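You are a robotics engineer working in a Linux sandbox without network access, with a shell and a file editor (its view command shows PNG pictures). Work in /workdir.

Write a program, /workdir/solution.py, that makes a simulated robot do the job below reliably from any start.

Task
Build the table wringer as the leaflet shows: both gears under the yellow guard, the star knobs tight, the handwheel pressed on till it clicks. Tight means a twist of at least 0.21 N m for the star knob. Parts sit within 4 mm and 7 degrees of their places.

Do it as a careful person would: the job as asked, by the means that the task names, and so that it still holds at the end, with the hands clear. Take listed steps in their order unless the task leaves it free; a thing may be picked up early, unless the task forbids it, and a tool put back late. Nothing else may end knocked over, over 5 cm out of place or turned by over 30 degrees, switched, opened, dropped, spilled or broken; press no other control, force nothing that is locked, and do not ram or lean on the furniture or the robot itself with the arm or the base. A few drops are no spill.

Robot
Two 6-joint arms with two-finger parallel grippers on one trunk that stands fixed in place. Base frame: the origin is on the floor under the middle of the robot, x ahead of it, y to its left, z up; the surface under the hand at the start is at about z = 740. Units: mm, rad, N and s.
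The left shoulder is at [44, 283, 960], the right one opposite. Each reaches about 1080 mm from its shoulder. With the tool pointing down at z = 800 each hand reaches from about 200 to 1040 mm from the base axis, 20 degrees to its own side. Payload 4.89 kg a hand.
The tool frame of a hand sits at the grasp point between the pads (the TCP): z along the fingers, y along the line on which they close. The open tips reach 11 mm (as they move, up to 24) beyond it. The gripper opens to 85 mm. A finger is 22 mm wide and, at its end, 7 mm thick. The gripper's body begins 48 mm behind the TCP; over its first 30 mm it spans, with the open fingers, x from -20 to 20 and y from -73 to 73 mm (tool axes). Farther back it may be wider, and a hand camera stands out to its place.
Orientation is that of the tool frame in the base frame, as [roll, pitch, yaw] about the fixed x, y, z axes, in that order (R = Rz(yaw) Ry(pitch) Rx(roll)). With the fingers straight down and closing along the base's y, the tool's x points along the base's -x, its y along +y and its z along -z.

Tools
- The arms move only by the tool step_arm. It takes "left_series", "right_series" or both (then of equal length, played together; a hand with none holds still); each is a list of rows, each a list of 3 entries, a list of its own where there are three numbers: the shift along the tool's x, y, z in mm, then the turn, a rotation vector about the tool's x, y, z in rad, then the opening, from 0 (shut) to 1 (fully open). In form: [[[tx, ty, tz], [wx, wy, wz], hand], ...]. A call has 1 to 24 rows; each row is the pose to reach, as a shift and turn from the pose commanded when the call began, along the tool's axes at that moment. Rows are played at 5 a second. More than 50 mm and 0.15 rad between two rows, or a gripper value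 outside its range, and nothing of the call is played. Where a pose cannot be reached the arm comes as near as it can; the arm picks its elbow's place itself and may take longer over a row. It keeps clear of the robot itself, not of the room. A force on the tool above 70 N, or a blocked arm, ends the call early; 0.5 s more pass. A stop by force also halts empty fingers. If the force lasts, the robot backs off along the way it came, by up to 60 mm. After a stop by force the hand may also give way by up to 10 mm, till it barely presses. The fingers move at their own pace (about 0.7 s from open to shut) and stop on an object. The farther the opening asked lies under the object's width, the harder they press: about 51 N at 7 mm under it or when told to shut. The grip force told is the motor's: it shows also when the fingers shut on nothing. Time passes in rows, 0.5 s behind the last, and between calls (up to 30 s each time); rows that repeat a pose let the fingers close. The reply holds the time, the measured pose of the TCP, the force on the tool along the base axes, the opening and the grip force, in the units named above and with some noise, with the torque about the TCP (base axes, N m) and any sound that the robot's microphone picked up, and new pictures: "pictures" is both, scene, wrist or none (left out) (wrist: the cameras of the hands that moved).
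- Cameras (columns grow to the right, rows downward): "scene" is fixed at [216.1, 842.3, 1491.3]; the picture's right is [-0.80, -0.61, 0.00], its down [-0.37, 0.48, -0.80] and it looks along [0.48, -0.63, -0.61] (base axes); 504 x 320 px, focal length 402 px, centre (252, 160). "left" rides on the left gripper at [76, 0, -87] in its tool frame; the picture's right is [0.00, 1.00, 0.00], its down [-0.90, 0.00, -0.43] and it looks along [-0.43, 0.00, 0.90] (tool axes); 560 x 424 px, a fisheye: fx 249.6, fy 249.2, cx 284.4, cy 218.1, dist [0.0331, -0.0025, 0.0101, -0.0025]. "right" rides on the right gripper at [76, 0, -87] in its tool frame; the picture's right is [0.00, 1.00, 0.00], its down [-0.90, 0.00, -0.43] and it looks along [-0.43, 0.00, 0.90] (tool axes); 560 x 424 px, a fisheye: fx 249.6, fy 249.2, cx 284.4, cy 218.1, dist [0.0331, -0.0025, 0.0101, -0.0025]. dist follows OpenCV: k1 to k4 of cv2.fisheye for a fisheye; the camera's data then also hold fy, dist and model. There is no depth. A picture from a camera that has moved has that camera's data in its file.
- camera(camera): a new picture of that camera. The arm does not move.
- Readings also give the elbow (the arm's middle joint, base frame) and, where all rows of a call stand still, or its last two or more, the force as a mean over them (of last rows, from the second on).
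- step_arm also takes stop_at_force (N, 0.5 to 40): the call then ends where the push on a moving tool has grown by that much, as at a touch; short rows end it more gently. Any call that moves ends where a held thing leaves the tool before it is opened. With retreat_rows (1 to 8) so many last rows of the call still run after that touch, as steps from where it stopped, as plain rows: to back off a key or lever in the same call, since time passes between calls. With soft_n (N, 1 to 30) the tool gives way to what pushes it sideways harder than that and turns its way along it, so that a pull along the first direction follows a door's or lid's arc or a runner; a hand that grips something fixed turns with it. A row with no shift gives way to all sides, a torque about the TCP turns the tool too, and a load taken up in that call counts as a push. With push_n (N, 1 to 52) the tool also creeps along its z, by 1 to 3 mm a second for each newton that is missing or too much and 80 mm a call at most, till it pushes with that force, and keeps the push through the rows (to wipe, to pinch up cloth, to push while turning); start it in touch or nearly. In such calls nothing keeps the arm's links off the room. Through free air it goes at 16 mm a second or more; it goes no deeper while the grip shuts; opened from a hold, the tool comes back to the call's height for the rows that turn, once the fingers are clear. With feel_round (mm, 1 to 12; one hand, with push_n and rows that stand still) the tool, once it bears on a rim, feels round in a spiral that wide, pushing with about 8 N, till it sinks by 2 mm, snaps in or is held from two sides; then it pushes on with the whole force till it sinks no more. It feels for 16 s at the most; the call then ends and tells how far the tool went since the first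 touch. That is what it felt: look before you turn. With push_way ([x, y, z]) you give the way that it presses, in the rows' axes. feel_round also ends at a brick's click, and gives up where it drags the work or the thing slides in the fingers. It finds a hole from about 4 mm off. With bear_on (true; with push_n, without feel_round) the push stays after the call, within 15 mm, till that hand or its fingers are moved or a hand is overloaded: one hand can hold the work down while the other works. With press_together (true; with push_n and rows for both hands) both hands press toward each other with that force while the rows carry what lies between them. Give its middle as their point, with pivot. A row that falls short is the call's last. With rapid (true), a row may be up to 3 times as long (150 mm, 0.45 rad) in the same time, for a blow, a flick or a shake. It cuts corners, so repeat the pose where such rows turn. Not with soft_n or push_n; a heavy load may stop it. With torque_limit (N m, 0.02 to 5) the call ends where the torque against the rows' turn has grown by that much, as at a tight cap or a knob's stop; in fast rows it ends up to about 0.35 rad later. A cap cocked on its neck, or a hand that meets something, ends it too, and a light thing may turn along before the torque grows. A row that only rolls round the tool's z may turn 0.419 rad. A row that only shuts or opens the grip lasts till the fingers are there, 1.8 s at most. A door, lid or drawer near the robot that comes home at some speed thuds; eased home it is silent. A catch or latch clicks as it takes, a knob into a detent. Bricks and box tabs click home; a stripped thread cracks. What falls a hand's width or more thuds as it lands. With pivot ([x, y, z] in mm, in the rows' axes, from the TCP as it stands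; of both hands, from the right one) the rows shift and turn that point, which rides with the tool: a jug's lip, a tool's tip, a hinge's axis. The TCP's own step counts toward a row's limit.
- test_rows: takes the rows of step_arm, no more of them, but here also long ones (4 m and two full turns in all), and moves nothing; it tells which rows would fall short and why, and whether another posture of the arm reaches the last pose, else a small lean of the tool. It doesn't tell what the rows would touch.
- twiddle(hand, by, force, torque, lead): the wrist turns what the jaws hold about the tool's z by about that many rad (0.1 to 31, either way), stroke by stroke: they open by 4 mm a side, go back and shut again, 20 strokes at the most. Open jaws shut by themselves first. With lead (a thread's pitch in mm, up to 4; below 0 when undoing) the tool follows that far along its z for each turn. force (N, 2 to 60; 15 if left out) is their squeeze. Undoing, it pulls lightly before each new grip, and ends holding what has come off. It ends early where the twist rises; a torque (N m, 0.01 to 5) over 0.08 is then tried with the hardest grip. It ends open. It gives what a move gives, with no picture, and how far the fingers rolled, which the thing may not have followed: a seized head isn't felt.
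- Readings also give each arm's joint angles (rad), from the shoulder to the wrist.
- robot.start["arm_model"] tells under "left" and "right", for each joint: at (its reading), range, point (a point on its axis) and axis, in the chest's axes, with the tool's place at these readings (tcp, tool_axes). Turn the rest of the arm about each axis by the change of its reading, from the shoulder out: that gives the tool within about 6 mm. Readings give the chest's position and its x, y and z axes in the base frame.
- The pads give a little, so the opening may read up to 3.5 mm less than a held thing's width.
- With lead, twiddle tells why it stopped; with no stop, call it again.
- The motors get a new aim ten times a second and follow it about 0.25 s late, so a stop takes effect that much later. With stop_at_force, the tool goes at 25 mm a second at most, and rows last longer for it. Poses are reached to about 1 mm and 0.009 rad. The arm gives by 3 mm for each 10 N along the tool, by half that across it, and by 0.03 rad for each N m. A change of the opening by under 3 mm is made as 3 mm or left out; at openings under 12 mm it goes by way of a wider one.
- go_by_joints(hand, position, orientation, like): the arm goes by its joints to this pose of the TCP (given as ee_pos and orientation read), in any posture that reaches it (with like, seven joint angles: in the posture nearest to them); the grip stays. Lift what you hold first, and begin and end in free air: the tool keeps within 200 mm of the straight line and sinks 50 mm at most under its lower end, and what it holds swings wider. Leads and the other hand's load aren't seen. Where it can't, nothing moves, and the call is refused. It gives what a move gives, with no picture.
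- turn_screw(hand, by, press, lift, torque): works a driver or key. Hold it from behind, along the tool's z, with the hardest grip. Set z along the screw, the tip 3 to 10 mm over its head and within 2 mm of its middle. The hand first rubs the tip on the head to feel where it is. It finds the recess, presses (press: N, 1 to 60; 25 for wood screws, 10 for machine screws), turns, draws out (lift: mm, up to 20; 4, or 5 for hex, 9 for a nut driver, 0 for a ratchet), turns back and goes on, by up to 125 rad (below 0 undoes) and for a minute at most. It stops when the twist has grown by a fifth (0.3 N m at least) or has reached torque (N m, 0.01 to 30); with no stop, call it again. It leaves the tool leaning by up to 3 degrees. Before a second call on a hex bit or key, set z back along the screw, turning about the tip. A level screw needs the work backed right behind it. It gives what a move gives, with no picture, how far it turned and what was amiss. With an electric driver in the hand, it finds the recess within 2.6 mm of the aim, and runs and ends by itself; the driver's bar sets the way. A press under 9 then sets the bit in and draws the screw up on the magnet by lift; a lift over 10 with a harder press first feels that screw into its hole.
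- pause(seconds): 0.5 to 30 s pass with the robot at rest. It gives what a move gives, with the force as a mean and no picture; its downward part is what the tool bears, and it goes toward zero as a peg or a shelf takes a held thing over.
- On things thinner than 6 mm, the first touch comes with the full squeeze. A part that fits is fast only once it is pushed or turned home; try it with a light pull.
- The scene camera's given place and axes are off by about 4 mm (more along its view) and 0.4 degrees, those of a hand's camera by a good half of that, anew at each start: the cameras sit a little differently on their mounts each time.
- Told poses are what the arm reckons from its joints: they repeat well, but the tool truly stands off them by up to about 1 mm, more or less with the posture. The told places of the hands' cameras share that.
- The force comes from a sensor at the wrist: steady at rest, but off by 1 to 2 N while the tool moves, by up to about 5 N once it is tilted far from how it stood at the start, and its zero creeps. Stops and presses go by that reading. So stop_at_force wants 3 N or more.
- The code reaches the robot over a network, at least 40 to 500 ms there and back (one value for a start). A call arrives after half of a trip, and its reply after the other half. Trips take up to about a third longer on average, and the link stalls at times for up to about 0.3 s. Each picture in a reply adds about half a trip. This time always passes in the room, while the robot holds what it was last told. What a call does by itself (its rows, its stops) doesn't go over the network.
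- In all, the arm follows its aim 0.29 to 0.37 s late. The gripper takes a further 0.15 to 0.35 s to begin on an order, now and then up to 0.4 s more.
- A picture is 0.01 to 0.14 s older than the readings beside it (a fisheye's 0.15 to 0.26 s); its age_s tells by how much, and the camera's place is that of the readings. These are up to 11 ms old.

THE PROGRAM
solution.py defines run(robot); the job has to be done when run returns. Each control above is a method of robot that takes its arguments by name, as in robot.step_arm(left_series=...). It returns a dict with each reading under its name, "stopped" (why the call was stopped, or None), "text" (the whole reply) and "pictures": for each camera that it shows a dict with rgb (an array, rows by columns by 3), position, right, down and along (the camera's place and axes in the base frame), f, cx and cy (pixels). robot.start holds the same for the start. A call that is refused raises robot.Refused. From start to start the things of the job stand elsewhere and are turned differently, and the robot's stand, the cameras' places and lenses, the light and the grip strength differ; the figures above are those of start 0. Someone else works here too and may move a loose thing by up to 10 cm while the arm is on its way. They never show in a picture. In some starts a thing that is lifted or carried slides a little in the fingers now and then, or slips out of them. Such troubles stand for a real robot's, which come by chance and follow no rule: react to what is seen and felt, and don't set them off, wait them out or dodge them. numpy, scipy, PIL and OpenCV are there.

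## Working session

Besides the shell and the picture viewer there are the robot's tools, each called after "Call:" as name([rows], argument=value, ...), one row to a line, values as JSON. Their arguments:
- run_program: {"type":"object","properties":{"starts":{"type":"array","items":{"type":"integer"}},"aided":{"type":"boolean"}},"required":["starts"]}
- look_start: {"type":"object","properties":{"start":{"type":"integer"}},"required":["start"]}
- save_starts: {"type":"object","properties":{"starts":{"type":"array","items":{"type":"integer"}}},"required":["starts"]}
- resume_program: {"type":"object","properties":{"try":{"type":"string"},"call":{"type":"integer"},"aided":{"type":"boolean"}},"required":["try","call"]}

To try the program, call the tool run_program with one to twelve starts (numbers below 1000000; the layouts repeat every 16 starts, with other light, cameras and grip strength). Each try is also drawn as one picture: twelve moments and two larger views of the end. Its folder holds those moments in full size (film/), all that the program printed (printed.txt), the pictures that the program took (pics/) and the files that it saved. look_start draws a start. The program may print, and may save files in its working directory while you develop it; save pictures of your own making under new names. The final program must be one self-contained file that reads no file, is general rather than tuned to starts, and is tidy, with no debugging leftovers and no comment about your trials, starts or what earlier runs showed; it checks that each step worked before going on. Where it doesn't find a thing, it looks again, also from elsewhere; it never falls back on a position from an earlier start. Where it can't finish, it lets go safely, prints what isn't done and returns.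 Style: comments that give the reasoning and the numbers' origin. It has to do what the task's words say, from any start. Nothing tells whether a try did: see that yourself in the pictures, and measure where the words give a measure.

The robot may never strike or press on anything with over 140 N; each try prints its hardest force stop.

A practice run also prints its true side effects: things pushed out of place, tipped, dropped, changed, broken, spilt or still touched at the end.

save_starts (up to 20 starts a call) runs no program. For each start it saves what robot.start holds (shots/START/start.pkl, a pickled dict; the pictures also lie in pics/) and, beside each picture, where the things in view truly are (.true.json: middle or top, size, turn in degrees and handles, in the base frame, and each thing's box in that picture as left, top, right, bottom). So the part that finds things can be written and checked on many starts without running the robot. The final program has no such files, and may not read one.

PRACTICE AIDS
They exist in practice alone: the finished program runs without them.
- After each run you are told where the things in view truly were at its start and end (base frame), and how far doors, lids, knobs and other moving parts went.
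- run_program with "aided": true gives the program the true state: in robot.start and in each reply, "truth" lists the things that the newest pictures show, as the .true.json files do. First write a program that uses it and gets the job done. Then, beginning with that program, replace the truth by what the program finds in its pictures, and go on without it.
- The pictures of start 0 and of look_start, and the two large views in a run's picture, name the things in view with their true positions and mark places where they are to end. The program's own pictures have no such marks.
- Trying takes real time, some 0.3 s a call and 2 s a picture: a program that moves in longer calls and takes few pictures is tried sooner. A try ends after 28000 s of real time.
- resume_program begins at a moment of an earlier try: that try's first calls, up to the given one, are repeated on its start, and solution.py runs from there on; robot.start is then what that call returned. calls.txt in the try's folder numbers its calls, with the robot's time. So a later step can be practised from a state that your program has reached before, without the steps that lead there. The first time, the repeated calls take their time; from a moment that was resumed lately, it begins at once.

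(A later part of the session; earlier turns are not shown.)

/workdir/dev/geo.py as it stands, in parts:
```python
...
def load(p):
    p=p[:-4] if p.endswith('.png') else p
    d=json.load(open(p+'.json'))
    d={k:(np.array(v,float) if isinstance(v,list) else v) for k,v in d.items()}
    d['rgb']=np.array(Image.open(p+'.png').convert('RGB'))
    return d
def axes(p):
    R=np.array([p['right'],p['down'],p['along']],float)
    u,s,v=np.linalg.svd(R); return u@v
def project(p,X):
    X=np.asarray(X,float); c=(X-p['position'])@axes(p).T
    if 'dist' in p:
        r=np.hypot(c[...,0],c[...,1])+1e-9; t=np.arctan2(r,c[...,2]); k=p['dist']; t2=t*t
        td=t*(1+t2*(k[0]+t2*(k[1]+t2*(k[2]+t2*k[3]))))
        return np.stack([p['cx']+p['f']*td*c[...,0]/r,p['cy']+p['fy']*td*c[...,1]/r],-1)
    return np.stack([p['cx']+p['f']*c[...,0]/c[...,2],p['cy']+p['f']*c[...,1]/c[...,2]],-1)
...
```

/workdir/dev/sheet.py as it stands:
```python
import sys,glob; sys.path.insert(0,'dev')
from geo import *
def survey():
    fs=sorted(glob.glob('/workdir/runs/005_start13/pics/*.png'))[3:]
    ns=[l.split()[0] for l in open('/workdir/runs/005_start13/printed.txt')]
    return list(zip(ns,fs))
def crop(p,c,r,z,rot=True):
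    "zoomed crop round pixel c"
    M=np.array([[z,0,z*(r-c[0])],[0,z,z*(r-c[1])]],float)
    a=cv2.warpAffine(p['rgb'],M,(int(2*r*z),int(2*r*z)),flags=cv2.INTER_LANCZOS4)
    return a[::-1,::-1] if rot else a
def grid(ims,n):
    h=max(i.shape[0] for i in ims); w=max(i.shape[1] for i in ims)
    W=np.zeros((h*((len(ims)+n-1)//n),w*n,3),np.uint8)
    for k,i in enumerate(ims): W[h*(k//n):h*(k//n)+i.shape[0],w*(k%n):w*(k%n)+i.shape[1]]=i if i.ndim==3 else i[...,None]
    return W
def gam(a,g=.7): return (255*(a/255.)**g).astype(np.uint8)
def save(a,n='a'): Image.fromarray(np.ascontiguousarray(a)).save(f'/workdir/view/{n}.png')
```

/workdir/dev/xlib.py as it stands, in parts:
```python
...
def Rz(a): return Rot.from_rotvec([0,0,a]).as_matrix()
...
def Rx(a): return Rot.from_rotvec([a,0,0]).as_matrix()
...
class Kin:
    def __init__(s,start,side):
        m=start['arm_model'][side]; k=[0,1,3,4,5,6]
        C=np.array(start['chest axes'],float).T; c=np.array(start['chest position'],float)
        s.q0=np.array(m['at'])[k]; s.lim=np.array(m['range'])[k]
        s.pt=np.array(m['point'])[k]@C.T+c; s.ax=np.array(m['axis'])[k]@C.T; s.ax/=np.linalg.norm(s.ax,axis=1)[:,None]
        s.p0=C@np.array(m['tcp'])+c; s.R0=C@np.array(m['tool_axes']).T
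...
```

View /workdir/view/a.png

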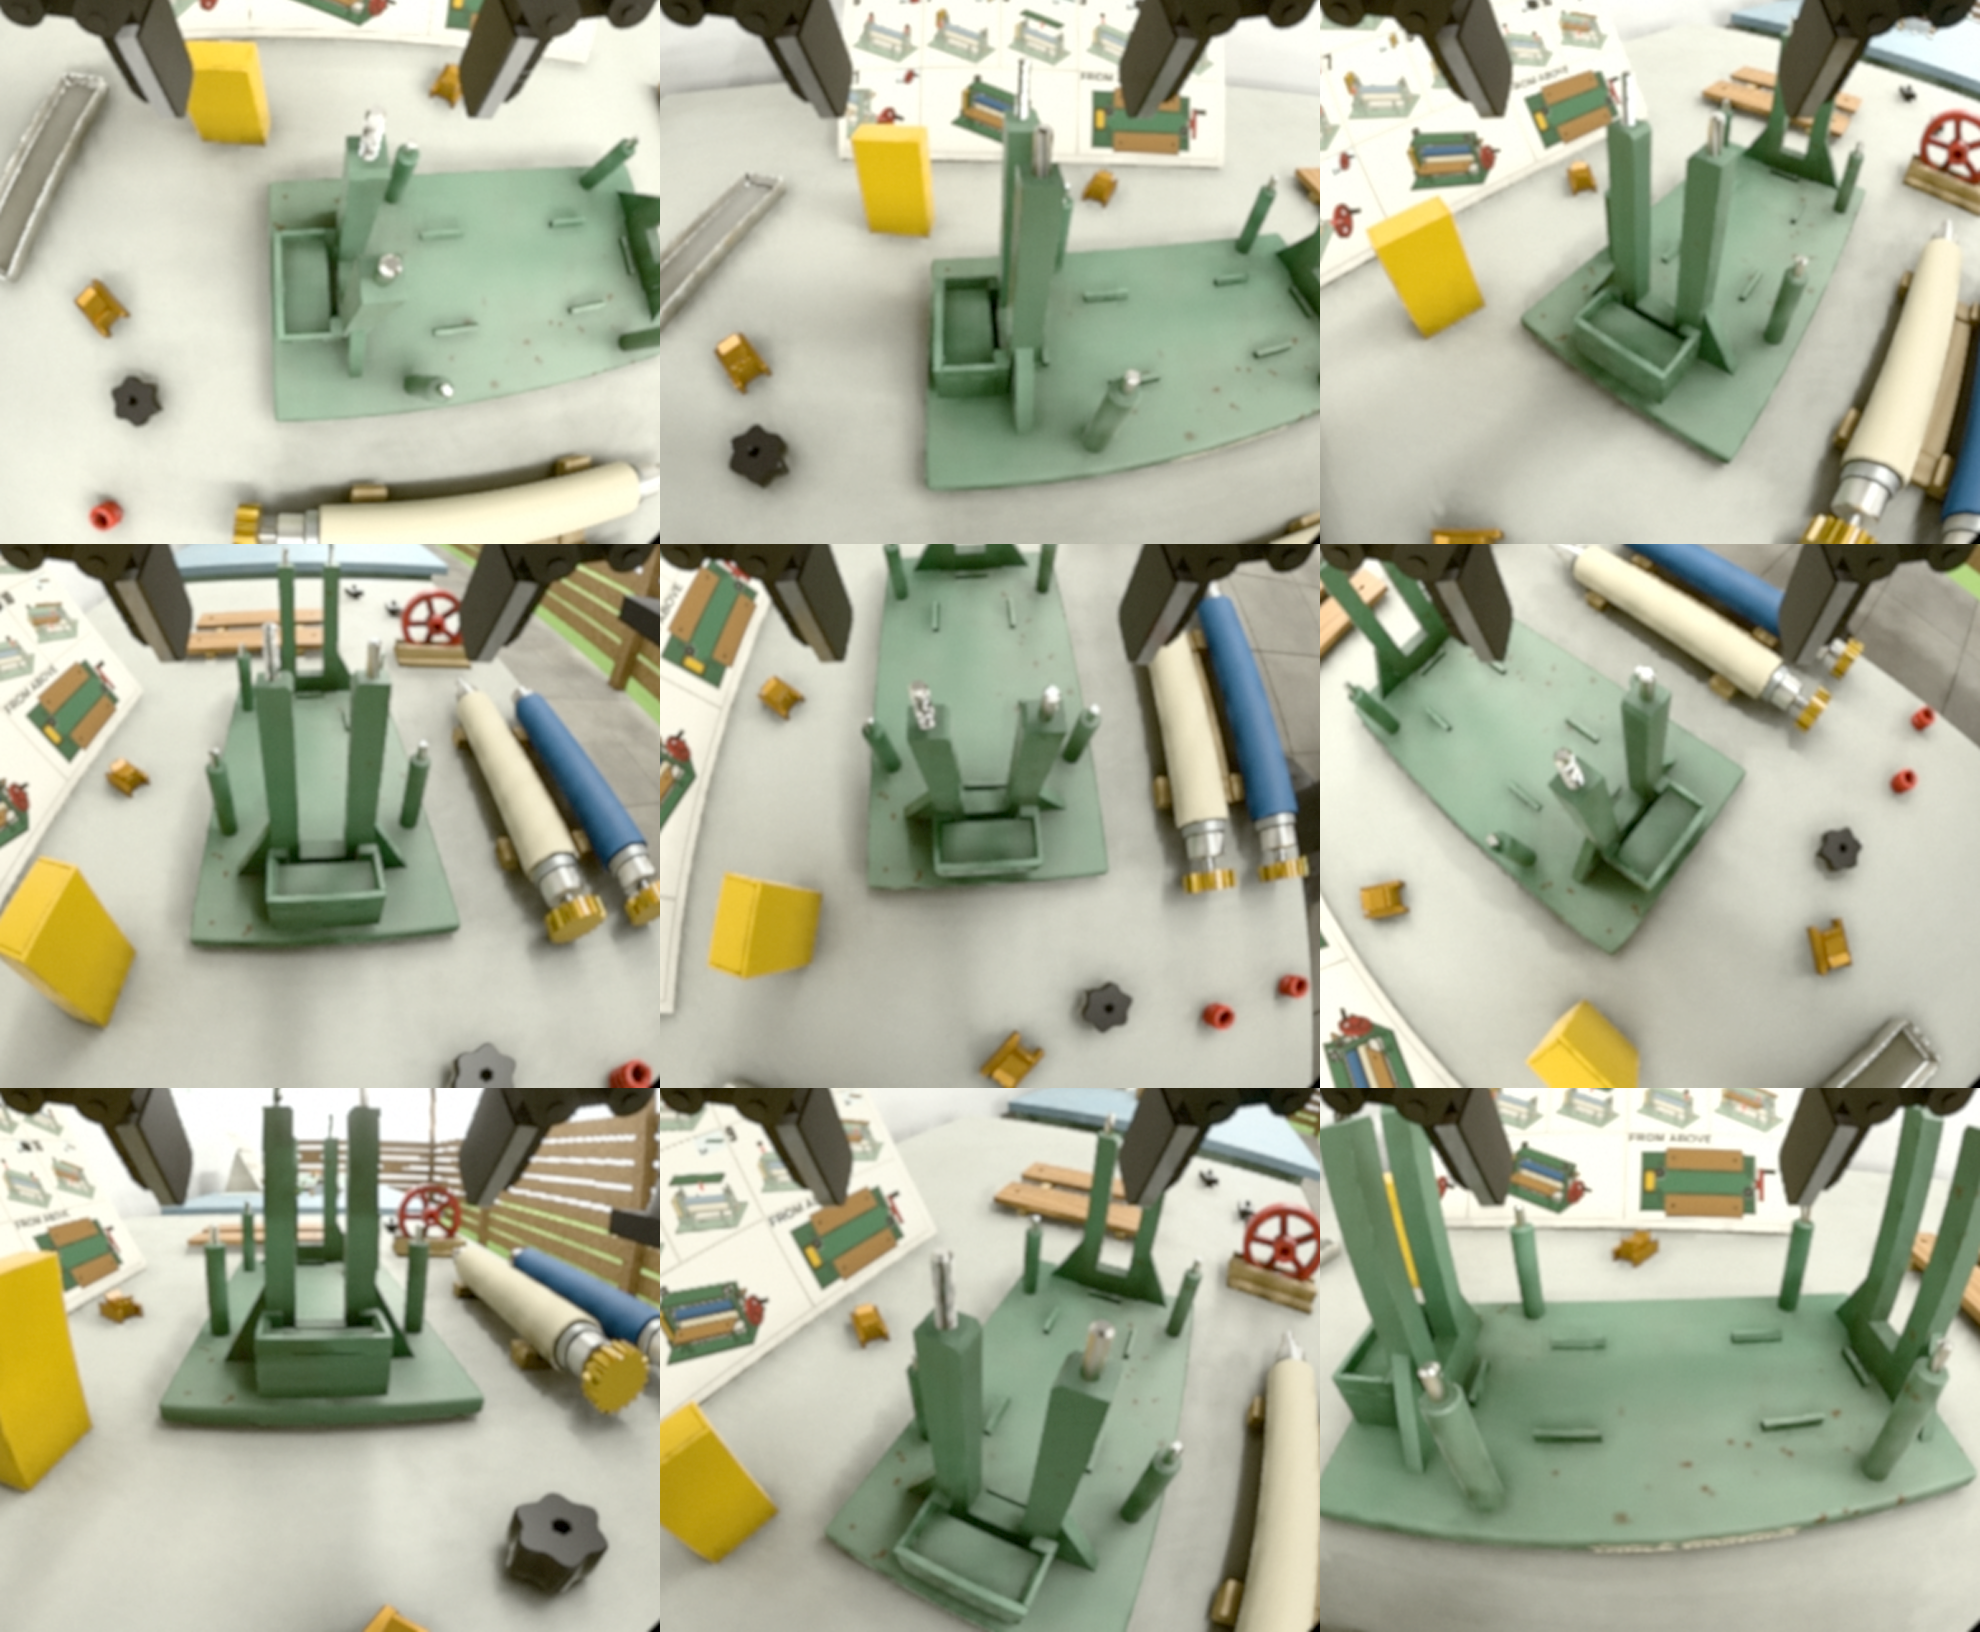

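View /workdir/view/b.png

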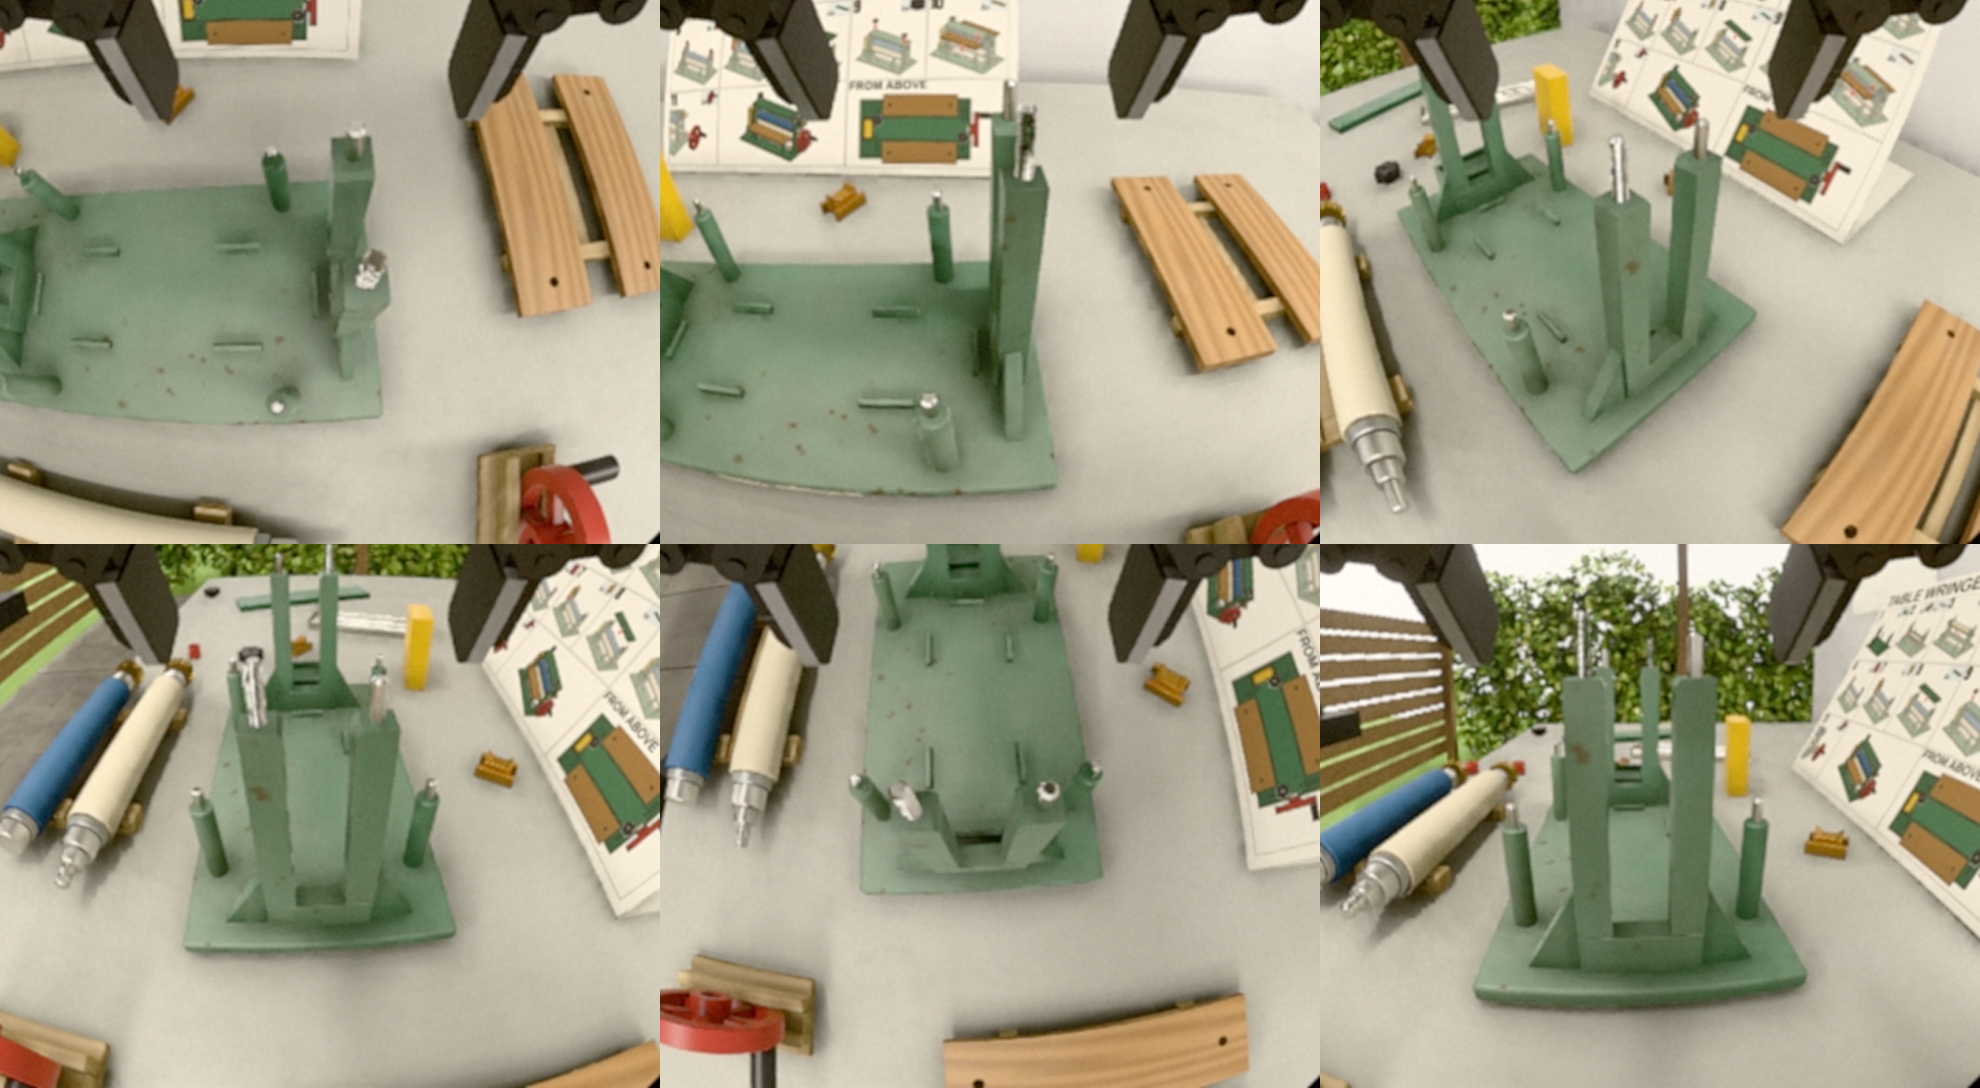

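```bash
cd /workdir; python3 - <<'E'
import sys; sys.path.insert(0,'dev')
from sheet import *
S=survey()
def sheet(names,r,z,n,out):
    ims=[]
    for nm,f in S:
        if nm in names:
            p=load(f); ims.append(gam(crop(p,project(p,names[nm]),r,z),.55 if nm in('black','knob') else .8))
    save(grid(ims,n),out)
sheet({'bronze':[829,245,750],'knob':[641,531,750],'spring':[687,231,750],'black':[723,-444,755]},60,3.3,5,'a')
sheet({'wheel':[693,-262,790],'shaft':[690,-130,766],'gears':[680,130,766]},110,1.8,5,'b')
sheet({'guard':[972,160,790],'pan':[938,333,750],'bar':[728,454,750],'board':[860,-345,756]},160,1.25,5,'c')
E
```

```text
(no output)
```

View /workdir/view/a.png

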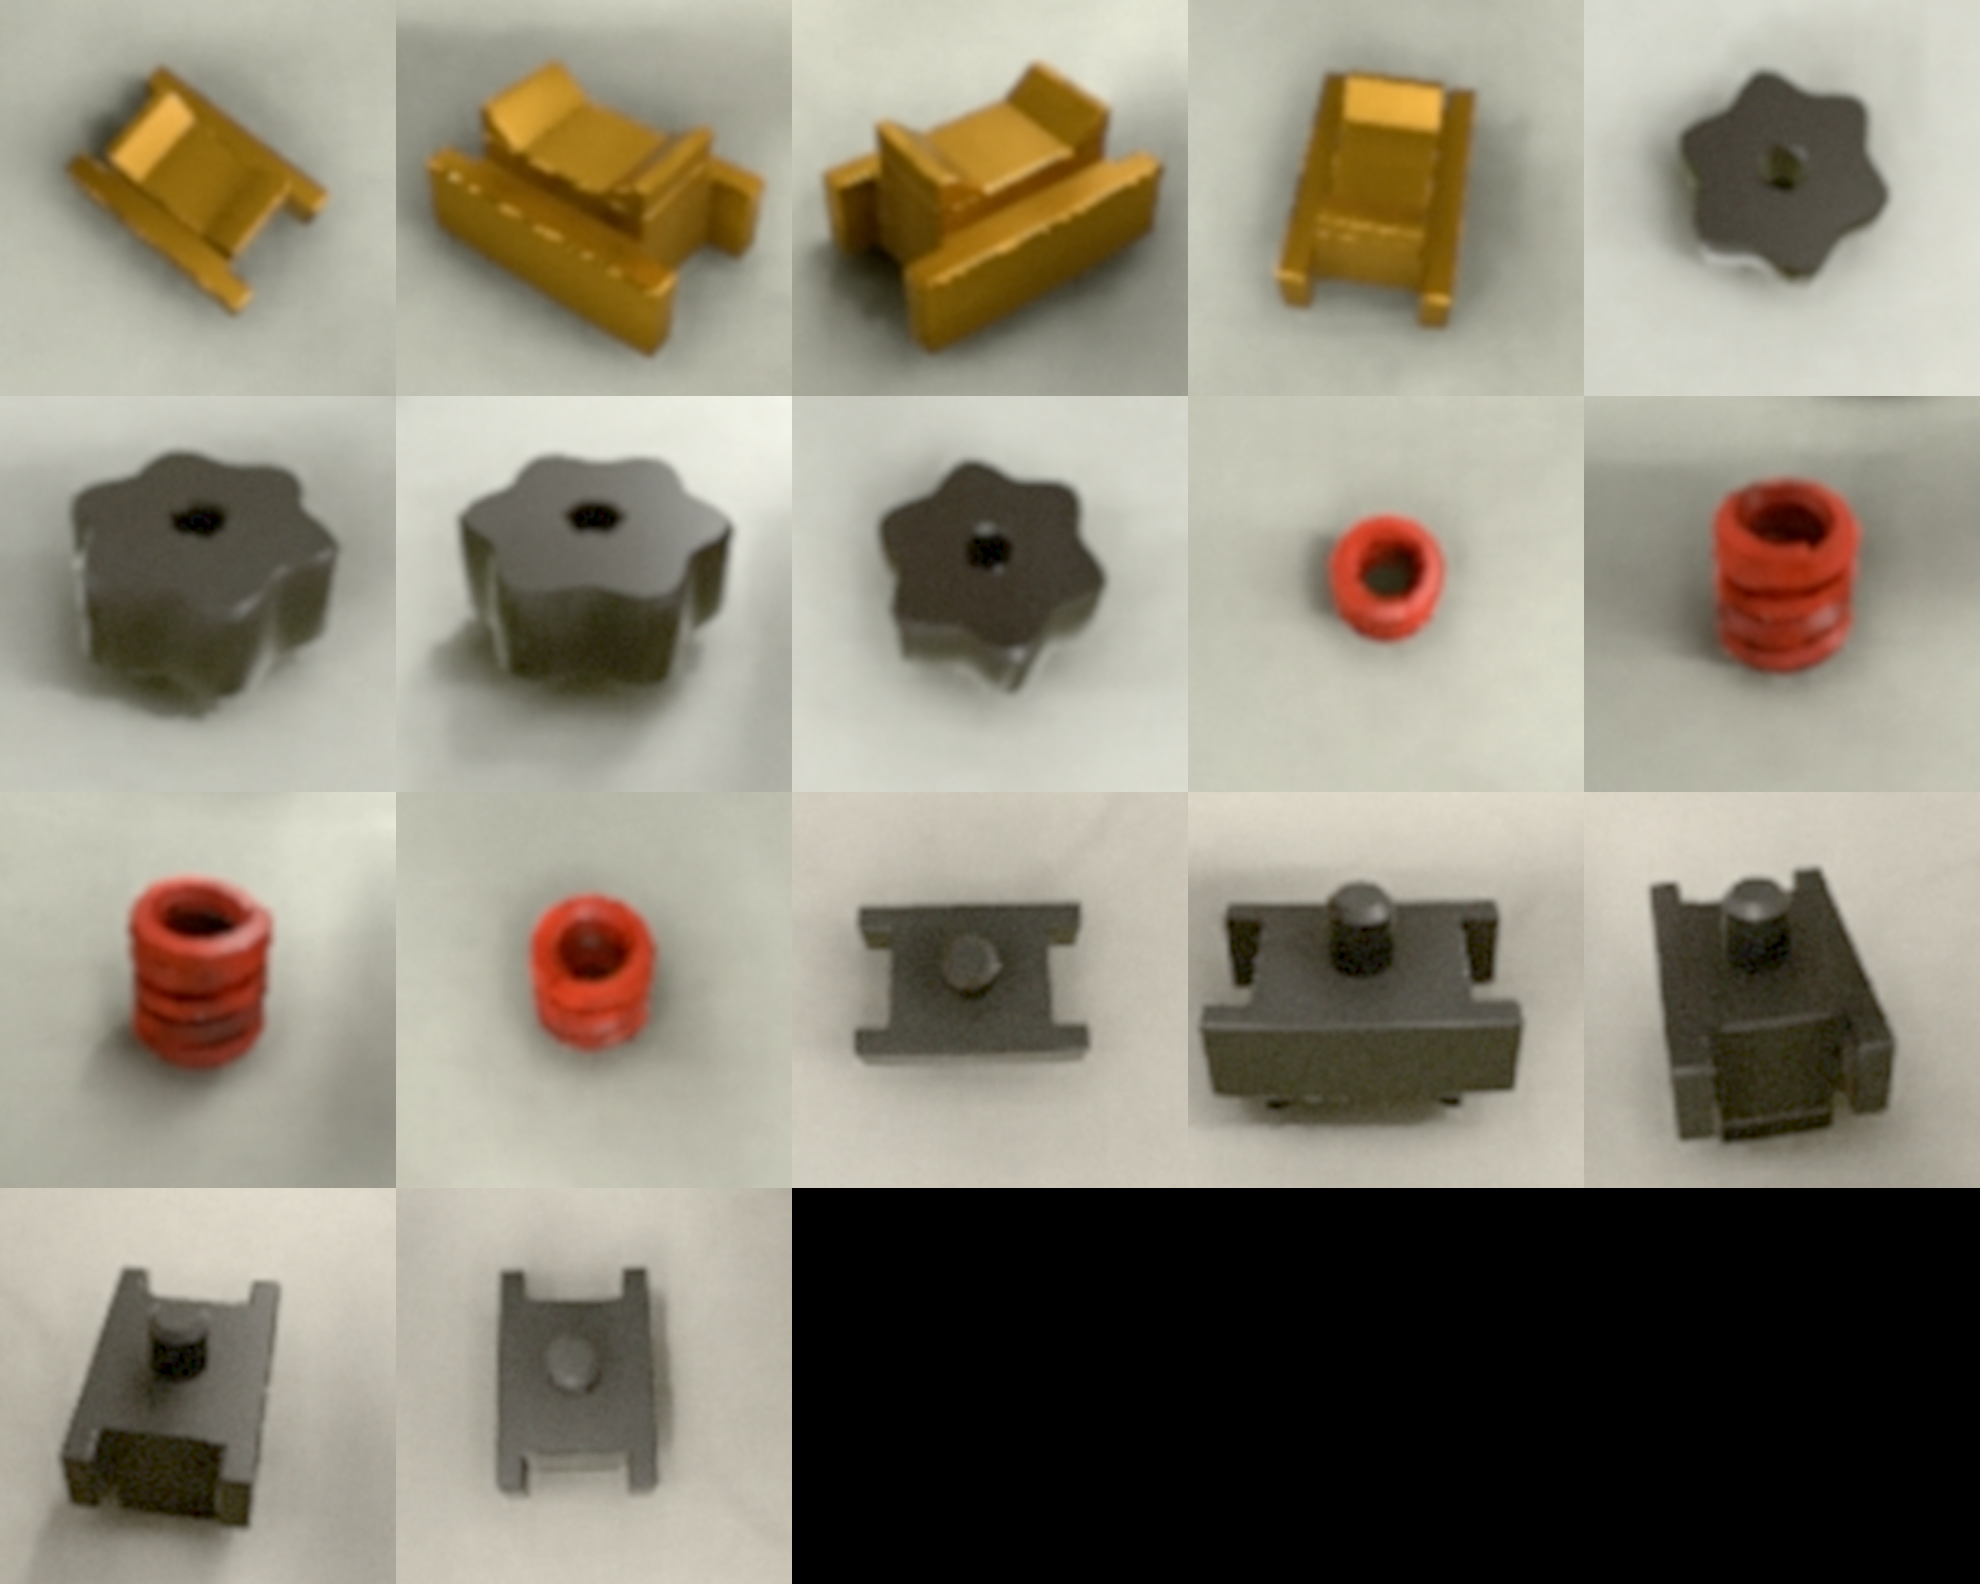

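View /workdir/view/b.png

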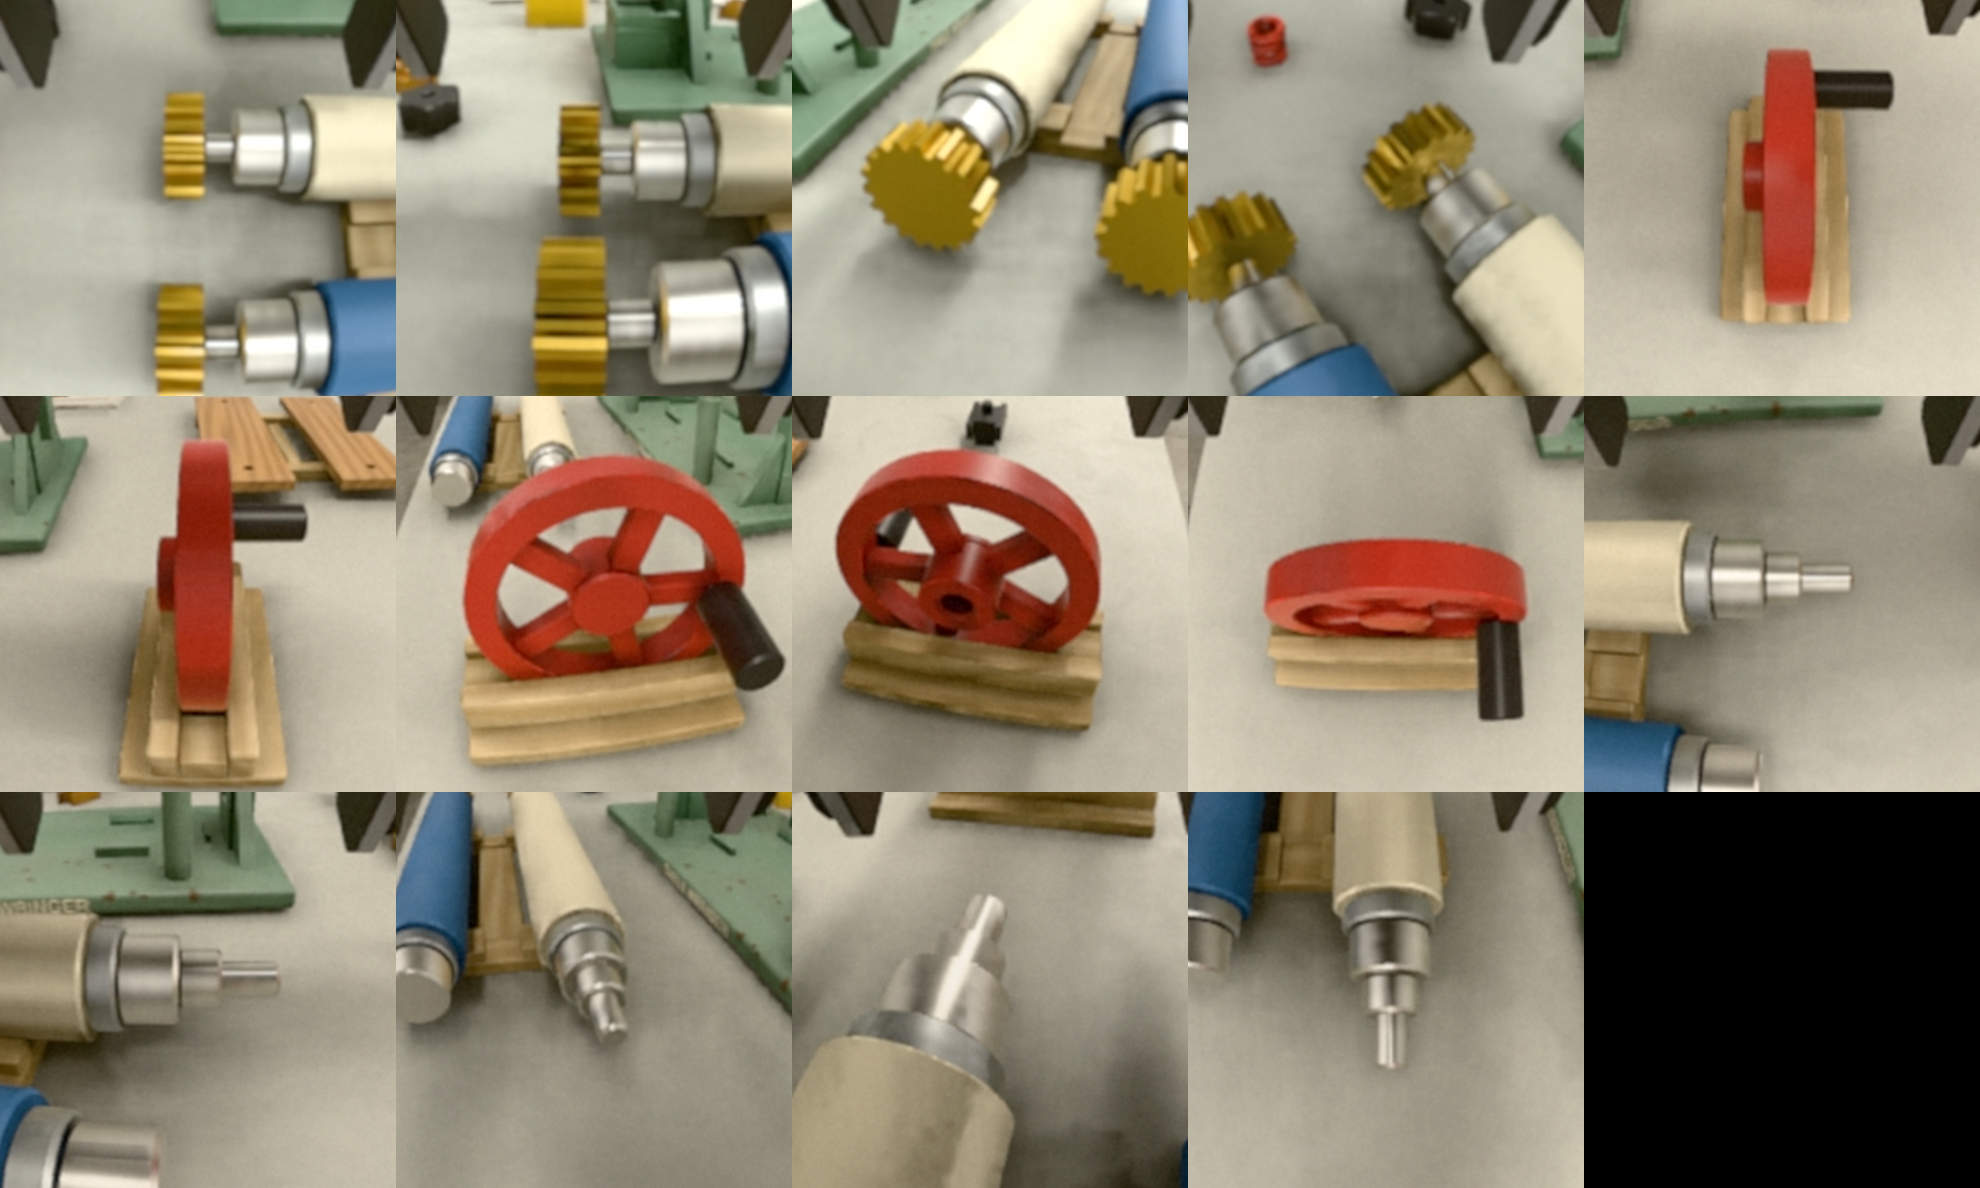

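View /workdir/view/c.png

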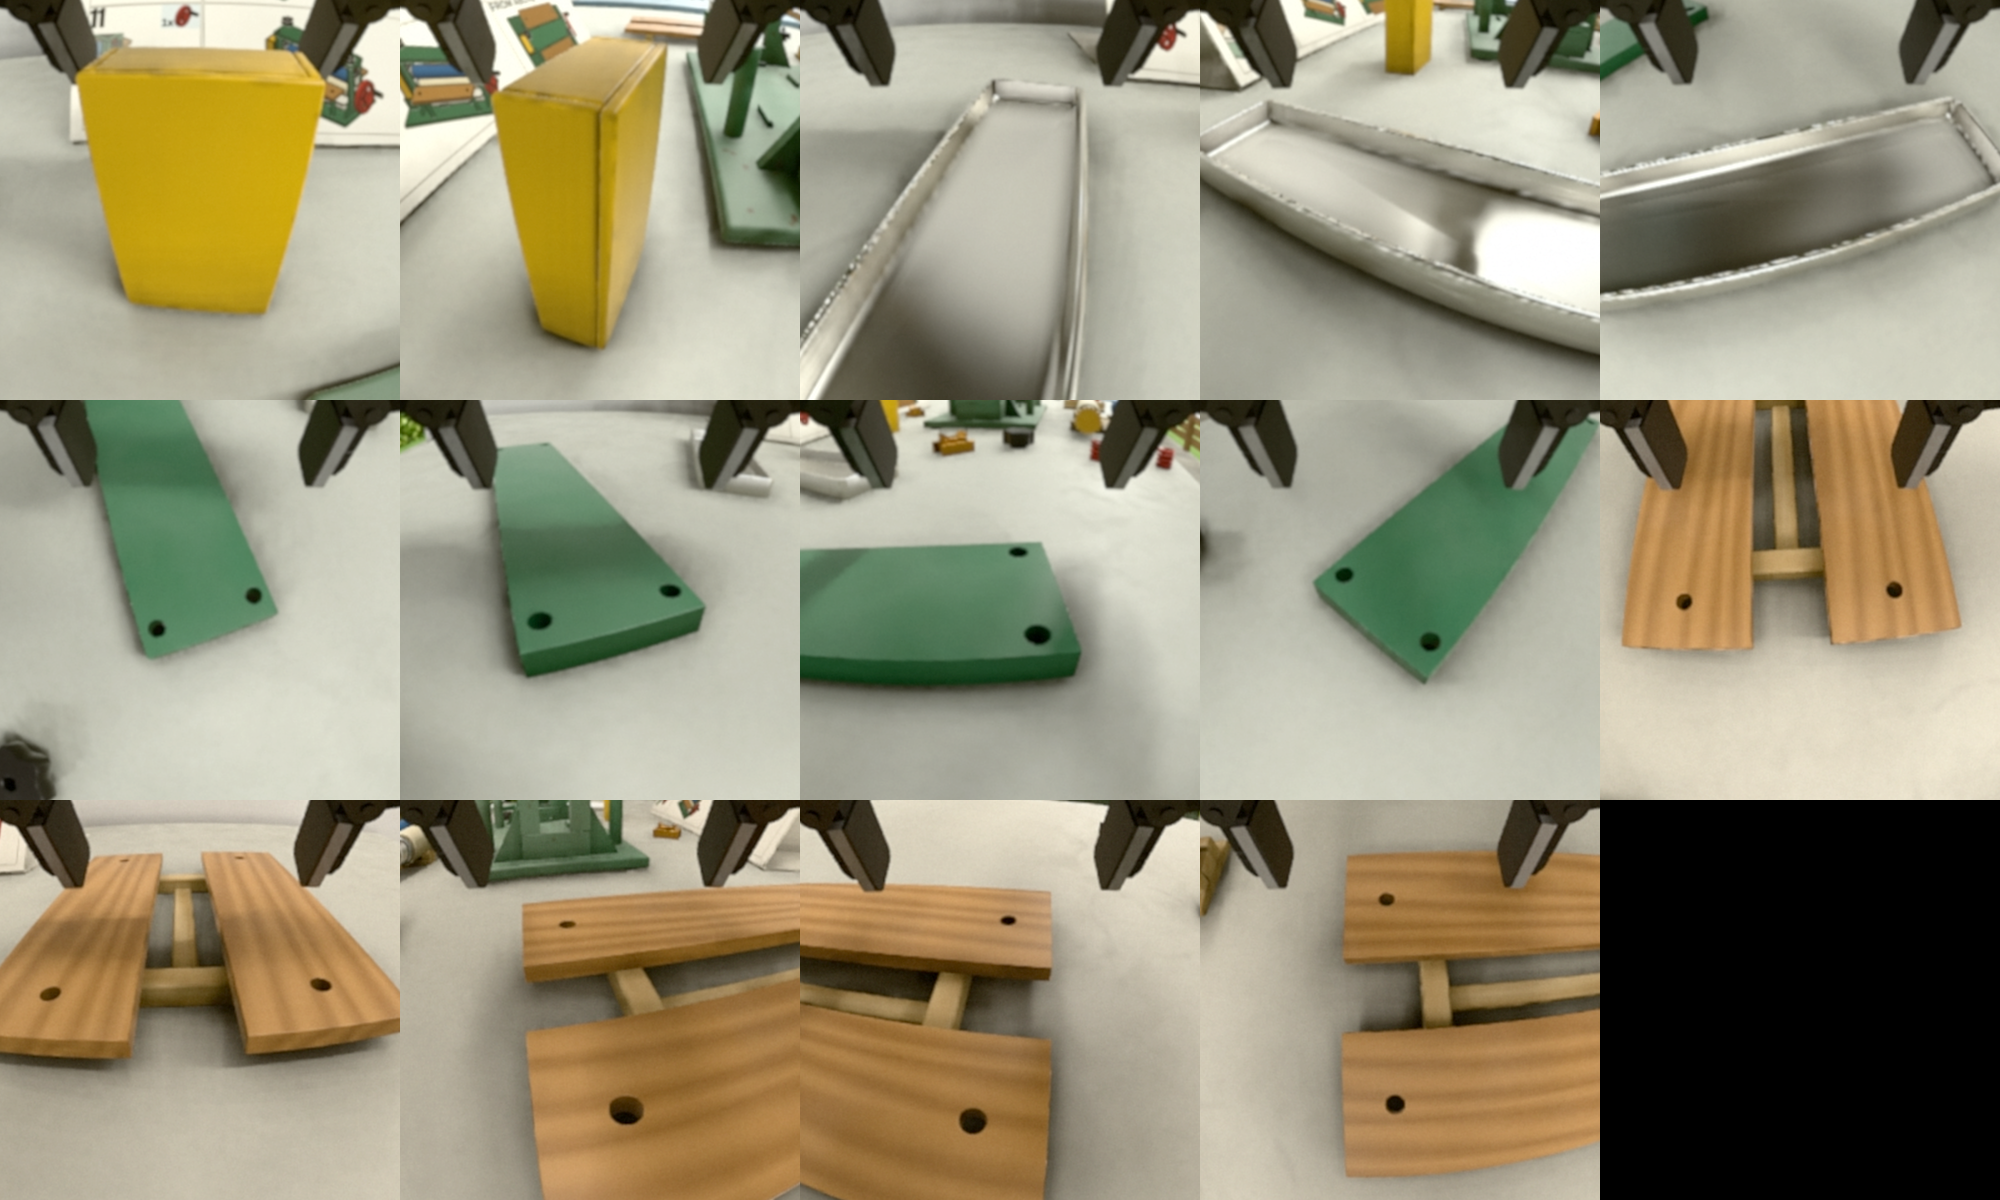

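```bash
cd /workdir; cat > dev/eng.py <<'E'
import sys; sys.path.insert(0,'/workdir/dev')
from sheet import *
from xlib import *
from scipy.optimize import least_squares
AX={'z':[0,1,2],'x':[2,0,1],'y':[1,2,0]}   # where (u,v,w) go: x:(w,u,v); y:(v,w,u)
def prism(o,lo,hi,axis='z',kind='solid'):
    o=np.array(o,float); k=len(o)
    if np.sum(o[:,0]*np.roll(o[:,1],-1)-o[:,1]*np.roll(o[:,0],-1))<0: o=o[::-1]
    V=np.vstack([np.c_[o,np.full(k,lo)],np.c_[o,np.full(k,hi)]])
    e=np.roll(o,-1,0)-o; N=np.c_[e[:,1],-e[:,0],np.zeros(k)]; N/=np.linalg.norm(N,axis=1)[:,None]
    N=np.vstack([N,[0,0,-1],[0,0,1]]); D=np.r_[(N[:k]*V[:k]).sum(1),-lo,hi]
    E=[]
    for i in range(k):
        j=(i+1)%k
        if kind=='top': E.append((k+i,k+j,k+1,k+1))
        elif kind=='bottom': E.append((i,j,k,k))
        else: E+=[(i,j,i,k),(k+i,k+j,i,k+1),(j,k+j,i,j)]
    return dict(V=V[:,AX[axis]],N=N[:,AX[axis]],D=D,E=np.array(E),kind=kind)
def box(x0,x1,y0,y1,z0,z1):
    return prism([(x0,y0),(x1,y0),(x1,y1),(x0,y1)],z0,z1)
def cbox(x,y,a,b,z0,z1): return box(x-a/2,x+a/2,y-b/2,y+b/2,z0,z1)
def rod(u,v,r,lo,hi,axis='z',kind='solid'):
    n=16 if r<7 else 32; a=np.arange(n)*2*np.pi/n; r=r*(1+(np.pi/n)**2/4)
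    return prism(np.c_[u+r*np.cos(a),v+r*np.sin(a)],lo,hi,axis,kind)
class Shape:
    def __init__(s,pieces,step=2.):
        s.solids=[p for p in pieces if p['kind']=='solid']
        s.V=np.vstack([p['V'] for p in pieces]); off=0; I=[];J=[];t=[];A=[];B=[];K=[]
        for k,p in enumerate(pieces):
            for i,j,a,b in p['E']:
                n=max(1,int(round(np.linalg.norm(p['V'][i]-p['V'][j])/step)))
                I+=[i+off]*n;J+=[j+off]*n;t+=list((np.arange(n)+.5)/n);A+=[p['N'][a]]*n;B+=[p['N'][b]]*n;K+=[(k,a==b,p['kind']!='solid')]*n
            off+=len(p['V'])
        I,J,t,A,B,K=map(np.array,(I,J,t,A,B,K))
        P=s.V[I]+(s.V[J]-s.V[I])*t[:,None]; T=s.V[J]-s.V[I]; T/=np.linalg.norm(T,axis=1)[:,None]
        sharp=((A*B).sum(1)<.85)|(K[:,1]>0)
        C=np.cross(T,A); cnt=sum(s.inside(P+.3*(np.cos(a)*A+np.sin(a)*C)).astype(int) for a in (np.arange(8)+.5)*np.pi/4)
        keep=(K[:,2]>0)|np.where(sharp,(cnt!=4)&(cnt<8),cnt<8)
        s.I,s.J,s.t,s.A,s.B,s.P,s.T,s.sharp,s.K=[a[keep] for a in (I,J,t,A,B,P,T,sharp,K[:,0])]
    def inside(s,X):
        r=np.zeros(len(X),bool)
        for p in s.solids: r|=(X@p['N'].T<p['D']).all(1)
        return r
    def hides(s,X,c):
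        r=np.zeros(len(X),bool)
        for p in s.solids:
            a=X@p['N'].T-(p['D']-.15); b=p['N']@c-(p['D']-.15)
            with np.errstate(divide='ignore',invalid='ignore'): t=a/(a-b)
            lo=np.where((a>0)&(b<=0),t,0).max(1); hi=np.where((a<=0)&(b>0),t,1).min(1)
            r|=~((a>0)&(b>0)).any(1)&(lo<hi)
        return r
    def visible(s,c):
        d=c-s.P; a=(d*s.A).sum(1)>0; b=(d*s.B).sum(1)>0
        k=np.flatnonzero(np.where(s.sharp,a|b,a!=b))
        return k[~s.hides(s.P[k],c)]
def cal_pic(p,cal):
    q=dict(p); R=axes(p); q['position']=p['position']+cal[:3]@R
    R=Rot.from_rotvec(cal[3:6]/200).as_matrix()@R; q['right'],q['down'],q['along']=R
    return q
def valid(p,uv):
    u,v=uv[:,0],uv[:,1]
    ok=(u>6)&(u<553)&(v>6)&(v<415)&(np.hypot(u-p['cx'],v-p['cy'])<280)
    du=np.abs(u-p['cx'])
    return ok&~((v>250)&(du>68)&(v>250+(du-110)*.8))&(v<365)
def search(p,uv,n,reach):
    if 'sm' not in p: p['sm']=cv2.GaussianBlur(p['rgb'].astype(np.float32),(0,0),.7)
    s=np.arange(-reach-1,reach+1.01,.5); t=n[:,::-1]*[1,-1]
    g=0
    for k in (-1,0,1):
        m=(uv[:,None]+s[None,:,None]*n[:,None]+k*t[:,None]).astype(np.float32)
        g=g+cv2.remap(p['sm'],m[...,0],m[...,1],cv2.INTER_CUBIC)/3
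    d=g[:,2:]-g[:,:-2]; lum=d.mean(2,keepdims=True); G=np.sqrt((lum[...,0]**2)+3*((d-lum)**2).sum(2)); s=s[1:-1]
    pk=(G[:,1:-1]>=G[:,2:])&(G[:,1:-1]>G[:,:-2])
    sc=np.where(pk,np.minimum(G[:,1:-1],40)**.5*np.exp(-.5*(s[1:-1]/reach*1.3)**2),0); k=sc.argmax(1)+1; r=np.arange(len(k))
    a,b,c=G[r,k-1],G[r,k],G[r,k+1]
    off=s[k]+.5*np.clip(.5*(a-c)/np.minimum(a-2*b+c,-1e-6),-.5,.5)
    return off,np.where(sc.max(1)>0,b,0)
def place(q):
    return Rz(np.radians(q['yaw']))@Rx(np.radians(q.get('roll',0))),np.array([q['x'],q['y'],q.get('z',740.)])
def overlay(p,objs,z=3,r=None,c=None,g=.75):
    if c is None: c=project(p,place(objs[0][1])[1]+[0,0,15])
    im=np.ascontiguousarray(gam(crop(p,c,r,z,False),g))
    for fn,q in objs:
        S=Shape(fn(q),1.); R,t=place(q); k=S.visible(R.T@(p['position']-t)); uv=(project(p,S.P[k]@R.T+t)-c+r)*z
        for u,v in uv.round().astype(int):
            if 0<=u<im.shape[1]-1 and 0<=v<im.shape[0]-1: im[v:v+2,u:u+1]=(255,0,255)
    return im[::-1,::-1]
def joint_fit(objs,free,pics,cals,freecal=False,reaches=(6,4,3,2,1.5,1.5),maxd=330,perpic=0,verbose=True):
    """objs: [(fn,q)], free: list of key lists; pics: [(side,pic)]"""
    keys=[(i,k) for i,f in enumerate(free) for k in f]; sides=list(cals)
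    nx=len(keys)+(12 if freecal else 0)
    for reach in reaches:
        Sh=[Shape(fn(q),1.5) for fn,q in objs]; W=[]; dW={}
        def world(i,q):
            V=np.vstack([p['V'] for p in objs[i][0](q)]); S=Sh[i]; R,t=place(q)
            return (V[S.I]+(V[S.J]-V[S.I])*S.t[:,None])@R.T+t
        W=[world(i,o[1]) for i,o in enumerate(objs)]
        for j,(i,k) in enumerate(keys): q=dict(objs[i][1]); q[k]+=.01; dW[j]=(world(i,q)-W[i])/.01
        Js=[];rs=[];ws=[];tag=[]
        for ip,(side,p0) in enumerate(pics):
            p=cal_pic(p0,cals[side]); search(p0,np.zeros((1,2)),np.ones((1,2)),1); p['sm']=p0['sm']
            for i,(fn,q) in enumerate(objs):
                if not free[i] and not freecal: continue
                R,t=place(q); S=Sh[i]
                if np.linalg.norm(S.V@R.T+t-p['position'],axis=1).min()>maxd: continue
                k=S.visible(R.T@(p['position']-t)); X=W[i][k]; uv=project(p,X)
                ok=valid(p,uv)&(np.linalg.norm(X-p['position'],axis=1)<maxd)&(X[:,2]>740.5)
                for i2,(f2,q2) in enumerate(objs):
                    if i2!=i and ok.any(): R2,t2=place(q2); ok[ok]=~Sh[i2].hides((X[ok]-t2)@R2,R2.T@(p['position']-t2))
                k,X,uv=k[ok],X[ok],uv[ok]
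                if len(k)<5: continue
                tn=project(p,X+S.T[k]@R.T*.5)-uv; L=np.linalg.norm(tn,axis=1); n=tn[:,::-1]*[1,-1]/L[:,None]
                off,G=search(p,uv,n,reach); J=np.zeros((len(k),nx))
                for j,(i2,_) in enumerate(keys):
                    if i2==i: J[:,j]=((project(p,X+dW[j][k]*.01)-uv)*n).sum(1)/.01
                if freecal:
                    for a in range(6):
                        J[:,len(keys)+6*sides.index(side)+a]=((project(cal_pic(p0,cals[side]+np.eye(6)[a]*.01),X)-uv)*n).sum(1)/.01
                Js.append(J);rs.append(off);ws.append(np.clip((G-2)/15,0,1)*np.minimum(1,L*3));tag.append(np.full(len(k),ip))
        J=np.vstack(Js);r=np.concatenate(rs);w0=np.concatenate(ws);tag=np.concatenate(tag); x=np.zeros(nx)
        for _ in range(10):
            e=r-J@x; w=w0/(1+(e/(reach*.25))**2)
            H=(J*w[:,None]).T@J+np.eye(nx)*.5; x=np.linalg.solve(H,(J*w[:,None]).T@r)
        for j,(i,k) in enumerate(keys): objs[i][1][k]+=x[j]
        if freecal:
            for a,sd in enumerate(sides): cals[sd]+=x[len(keys)+6*a:][:6]
    if verbose:
        sd=np.sqrt(np.diag(np.linalg.inv(H)))
        print('med',np.median(np.abs(e[w0>.5])).round(3),'n',(w0>.5).sum())
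        for i in range(len(objs)): 
            if free[i]: print(objs[i][0].__name__,' '.join(f'{k}={objs[i][1][k]:.2f}'+(f'(±{sd[j]:.1f})' if sd[j]>.15 else '') for j,(i2,k) in enumerate(keys) if i2==i))
        if freecal: print({k:v.round(2).tolist() for k,v in cals.items()})
E
cat > dev/models.py <<'E'
from eng import *
def frame(q):
    g=type('G',(),q); L=[box(g.b0,g.b1,-g.bw,g.bw,0,g.bt)]
    for s in (-1,1):
        x=s*g.px
        L.append(cbox(x,0,g.pa,2*g.py-g.pb,g.bt,g.sill))
        for t in (-1,1):
            L.append(cbox(x,t*g.py,g.pa,g.pb,g.bt,g.ph))
            L.append(rod(x,t*g.sy,g.sr,g.ph,g.sh) if s*t<0 else rod(x,t*g.sy,g.dr,g.ph,g.dh))
            y=g.py+g.pb/2
            L.append(prism([(t*y,g.bt),(t*g.gy,g.bt),(t*y,g.gh)],x-g.gt/2,x+g.gt/2,'x'))
            L.append(rod(s*g.lx,t*g.ly,g.lr,g.bt,g.lh)); L.append(rod(s*g.lx,t*g.ly,g.nr,g.lh,g.nh))
            L.append(cbox(s*g.rx,t*g.ry,g.rl,g.rt,g.bt,g.rh))
        L.append(cbox(s*g.ex,0,g.rt,g.el,g.bt,g.rh))
        L.append(box(g.k0+g.kt,g.k1,s*g.kw,s*(g.kw-g.kt),g.bt,g.kh))
    L.append(box(g.k0,g.k0+g.kt,-g.kw,g.kw,g.bt,g.kh))
    return L
FR=dict(x=851.8,y=-39.,yaw=-87.,b0=-165.,b1=135.,bw=80.,bt=12.,px=116.,py=22.,pa=14.,pb=16.,sill=26.,ph=150.,sy=22.,sr=3.,sh=175.,dr=3.,dh=165.,gy=55.,gh=50.,gt=8.,lx=80.,ly=63.,lr=6.,lh=72.,nr=2.5,nh=80.,rx=50.,ry=31.,rl=30.,rt=3.,rh=16.,ex=98.,el=30.,k0=-158.,k1=-123.,kw=30.,kt=3.,kh=42.)
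E
cat > dev/t4.py <<'E'
from models import *
S=survey(); fr=[load(f) for n,f in S if n.startswith('frame')]
ims=[overlay(fr[i],[(frame,FR)],3,165,np.array([284,165.])) for i in (1,6,8,14)]
save(grid(ims,2))
E
cd dev; python3 t4.py
```

```text
(no output)
```

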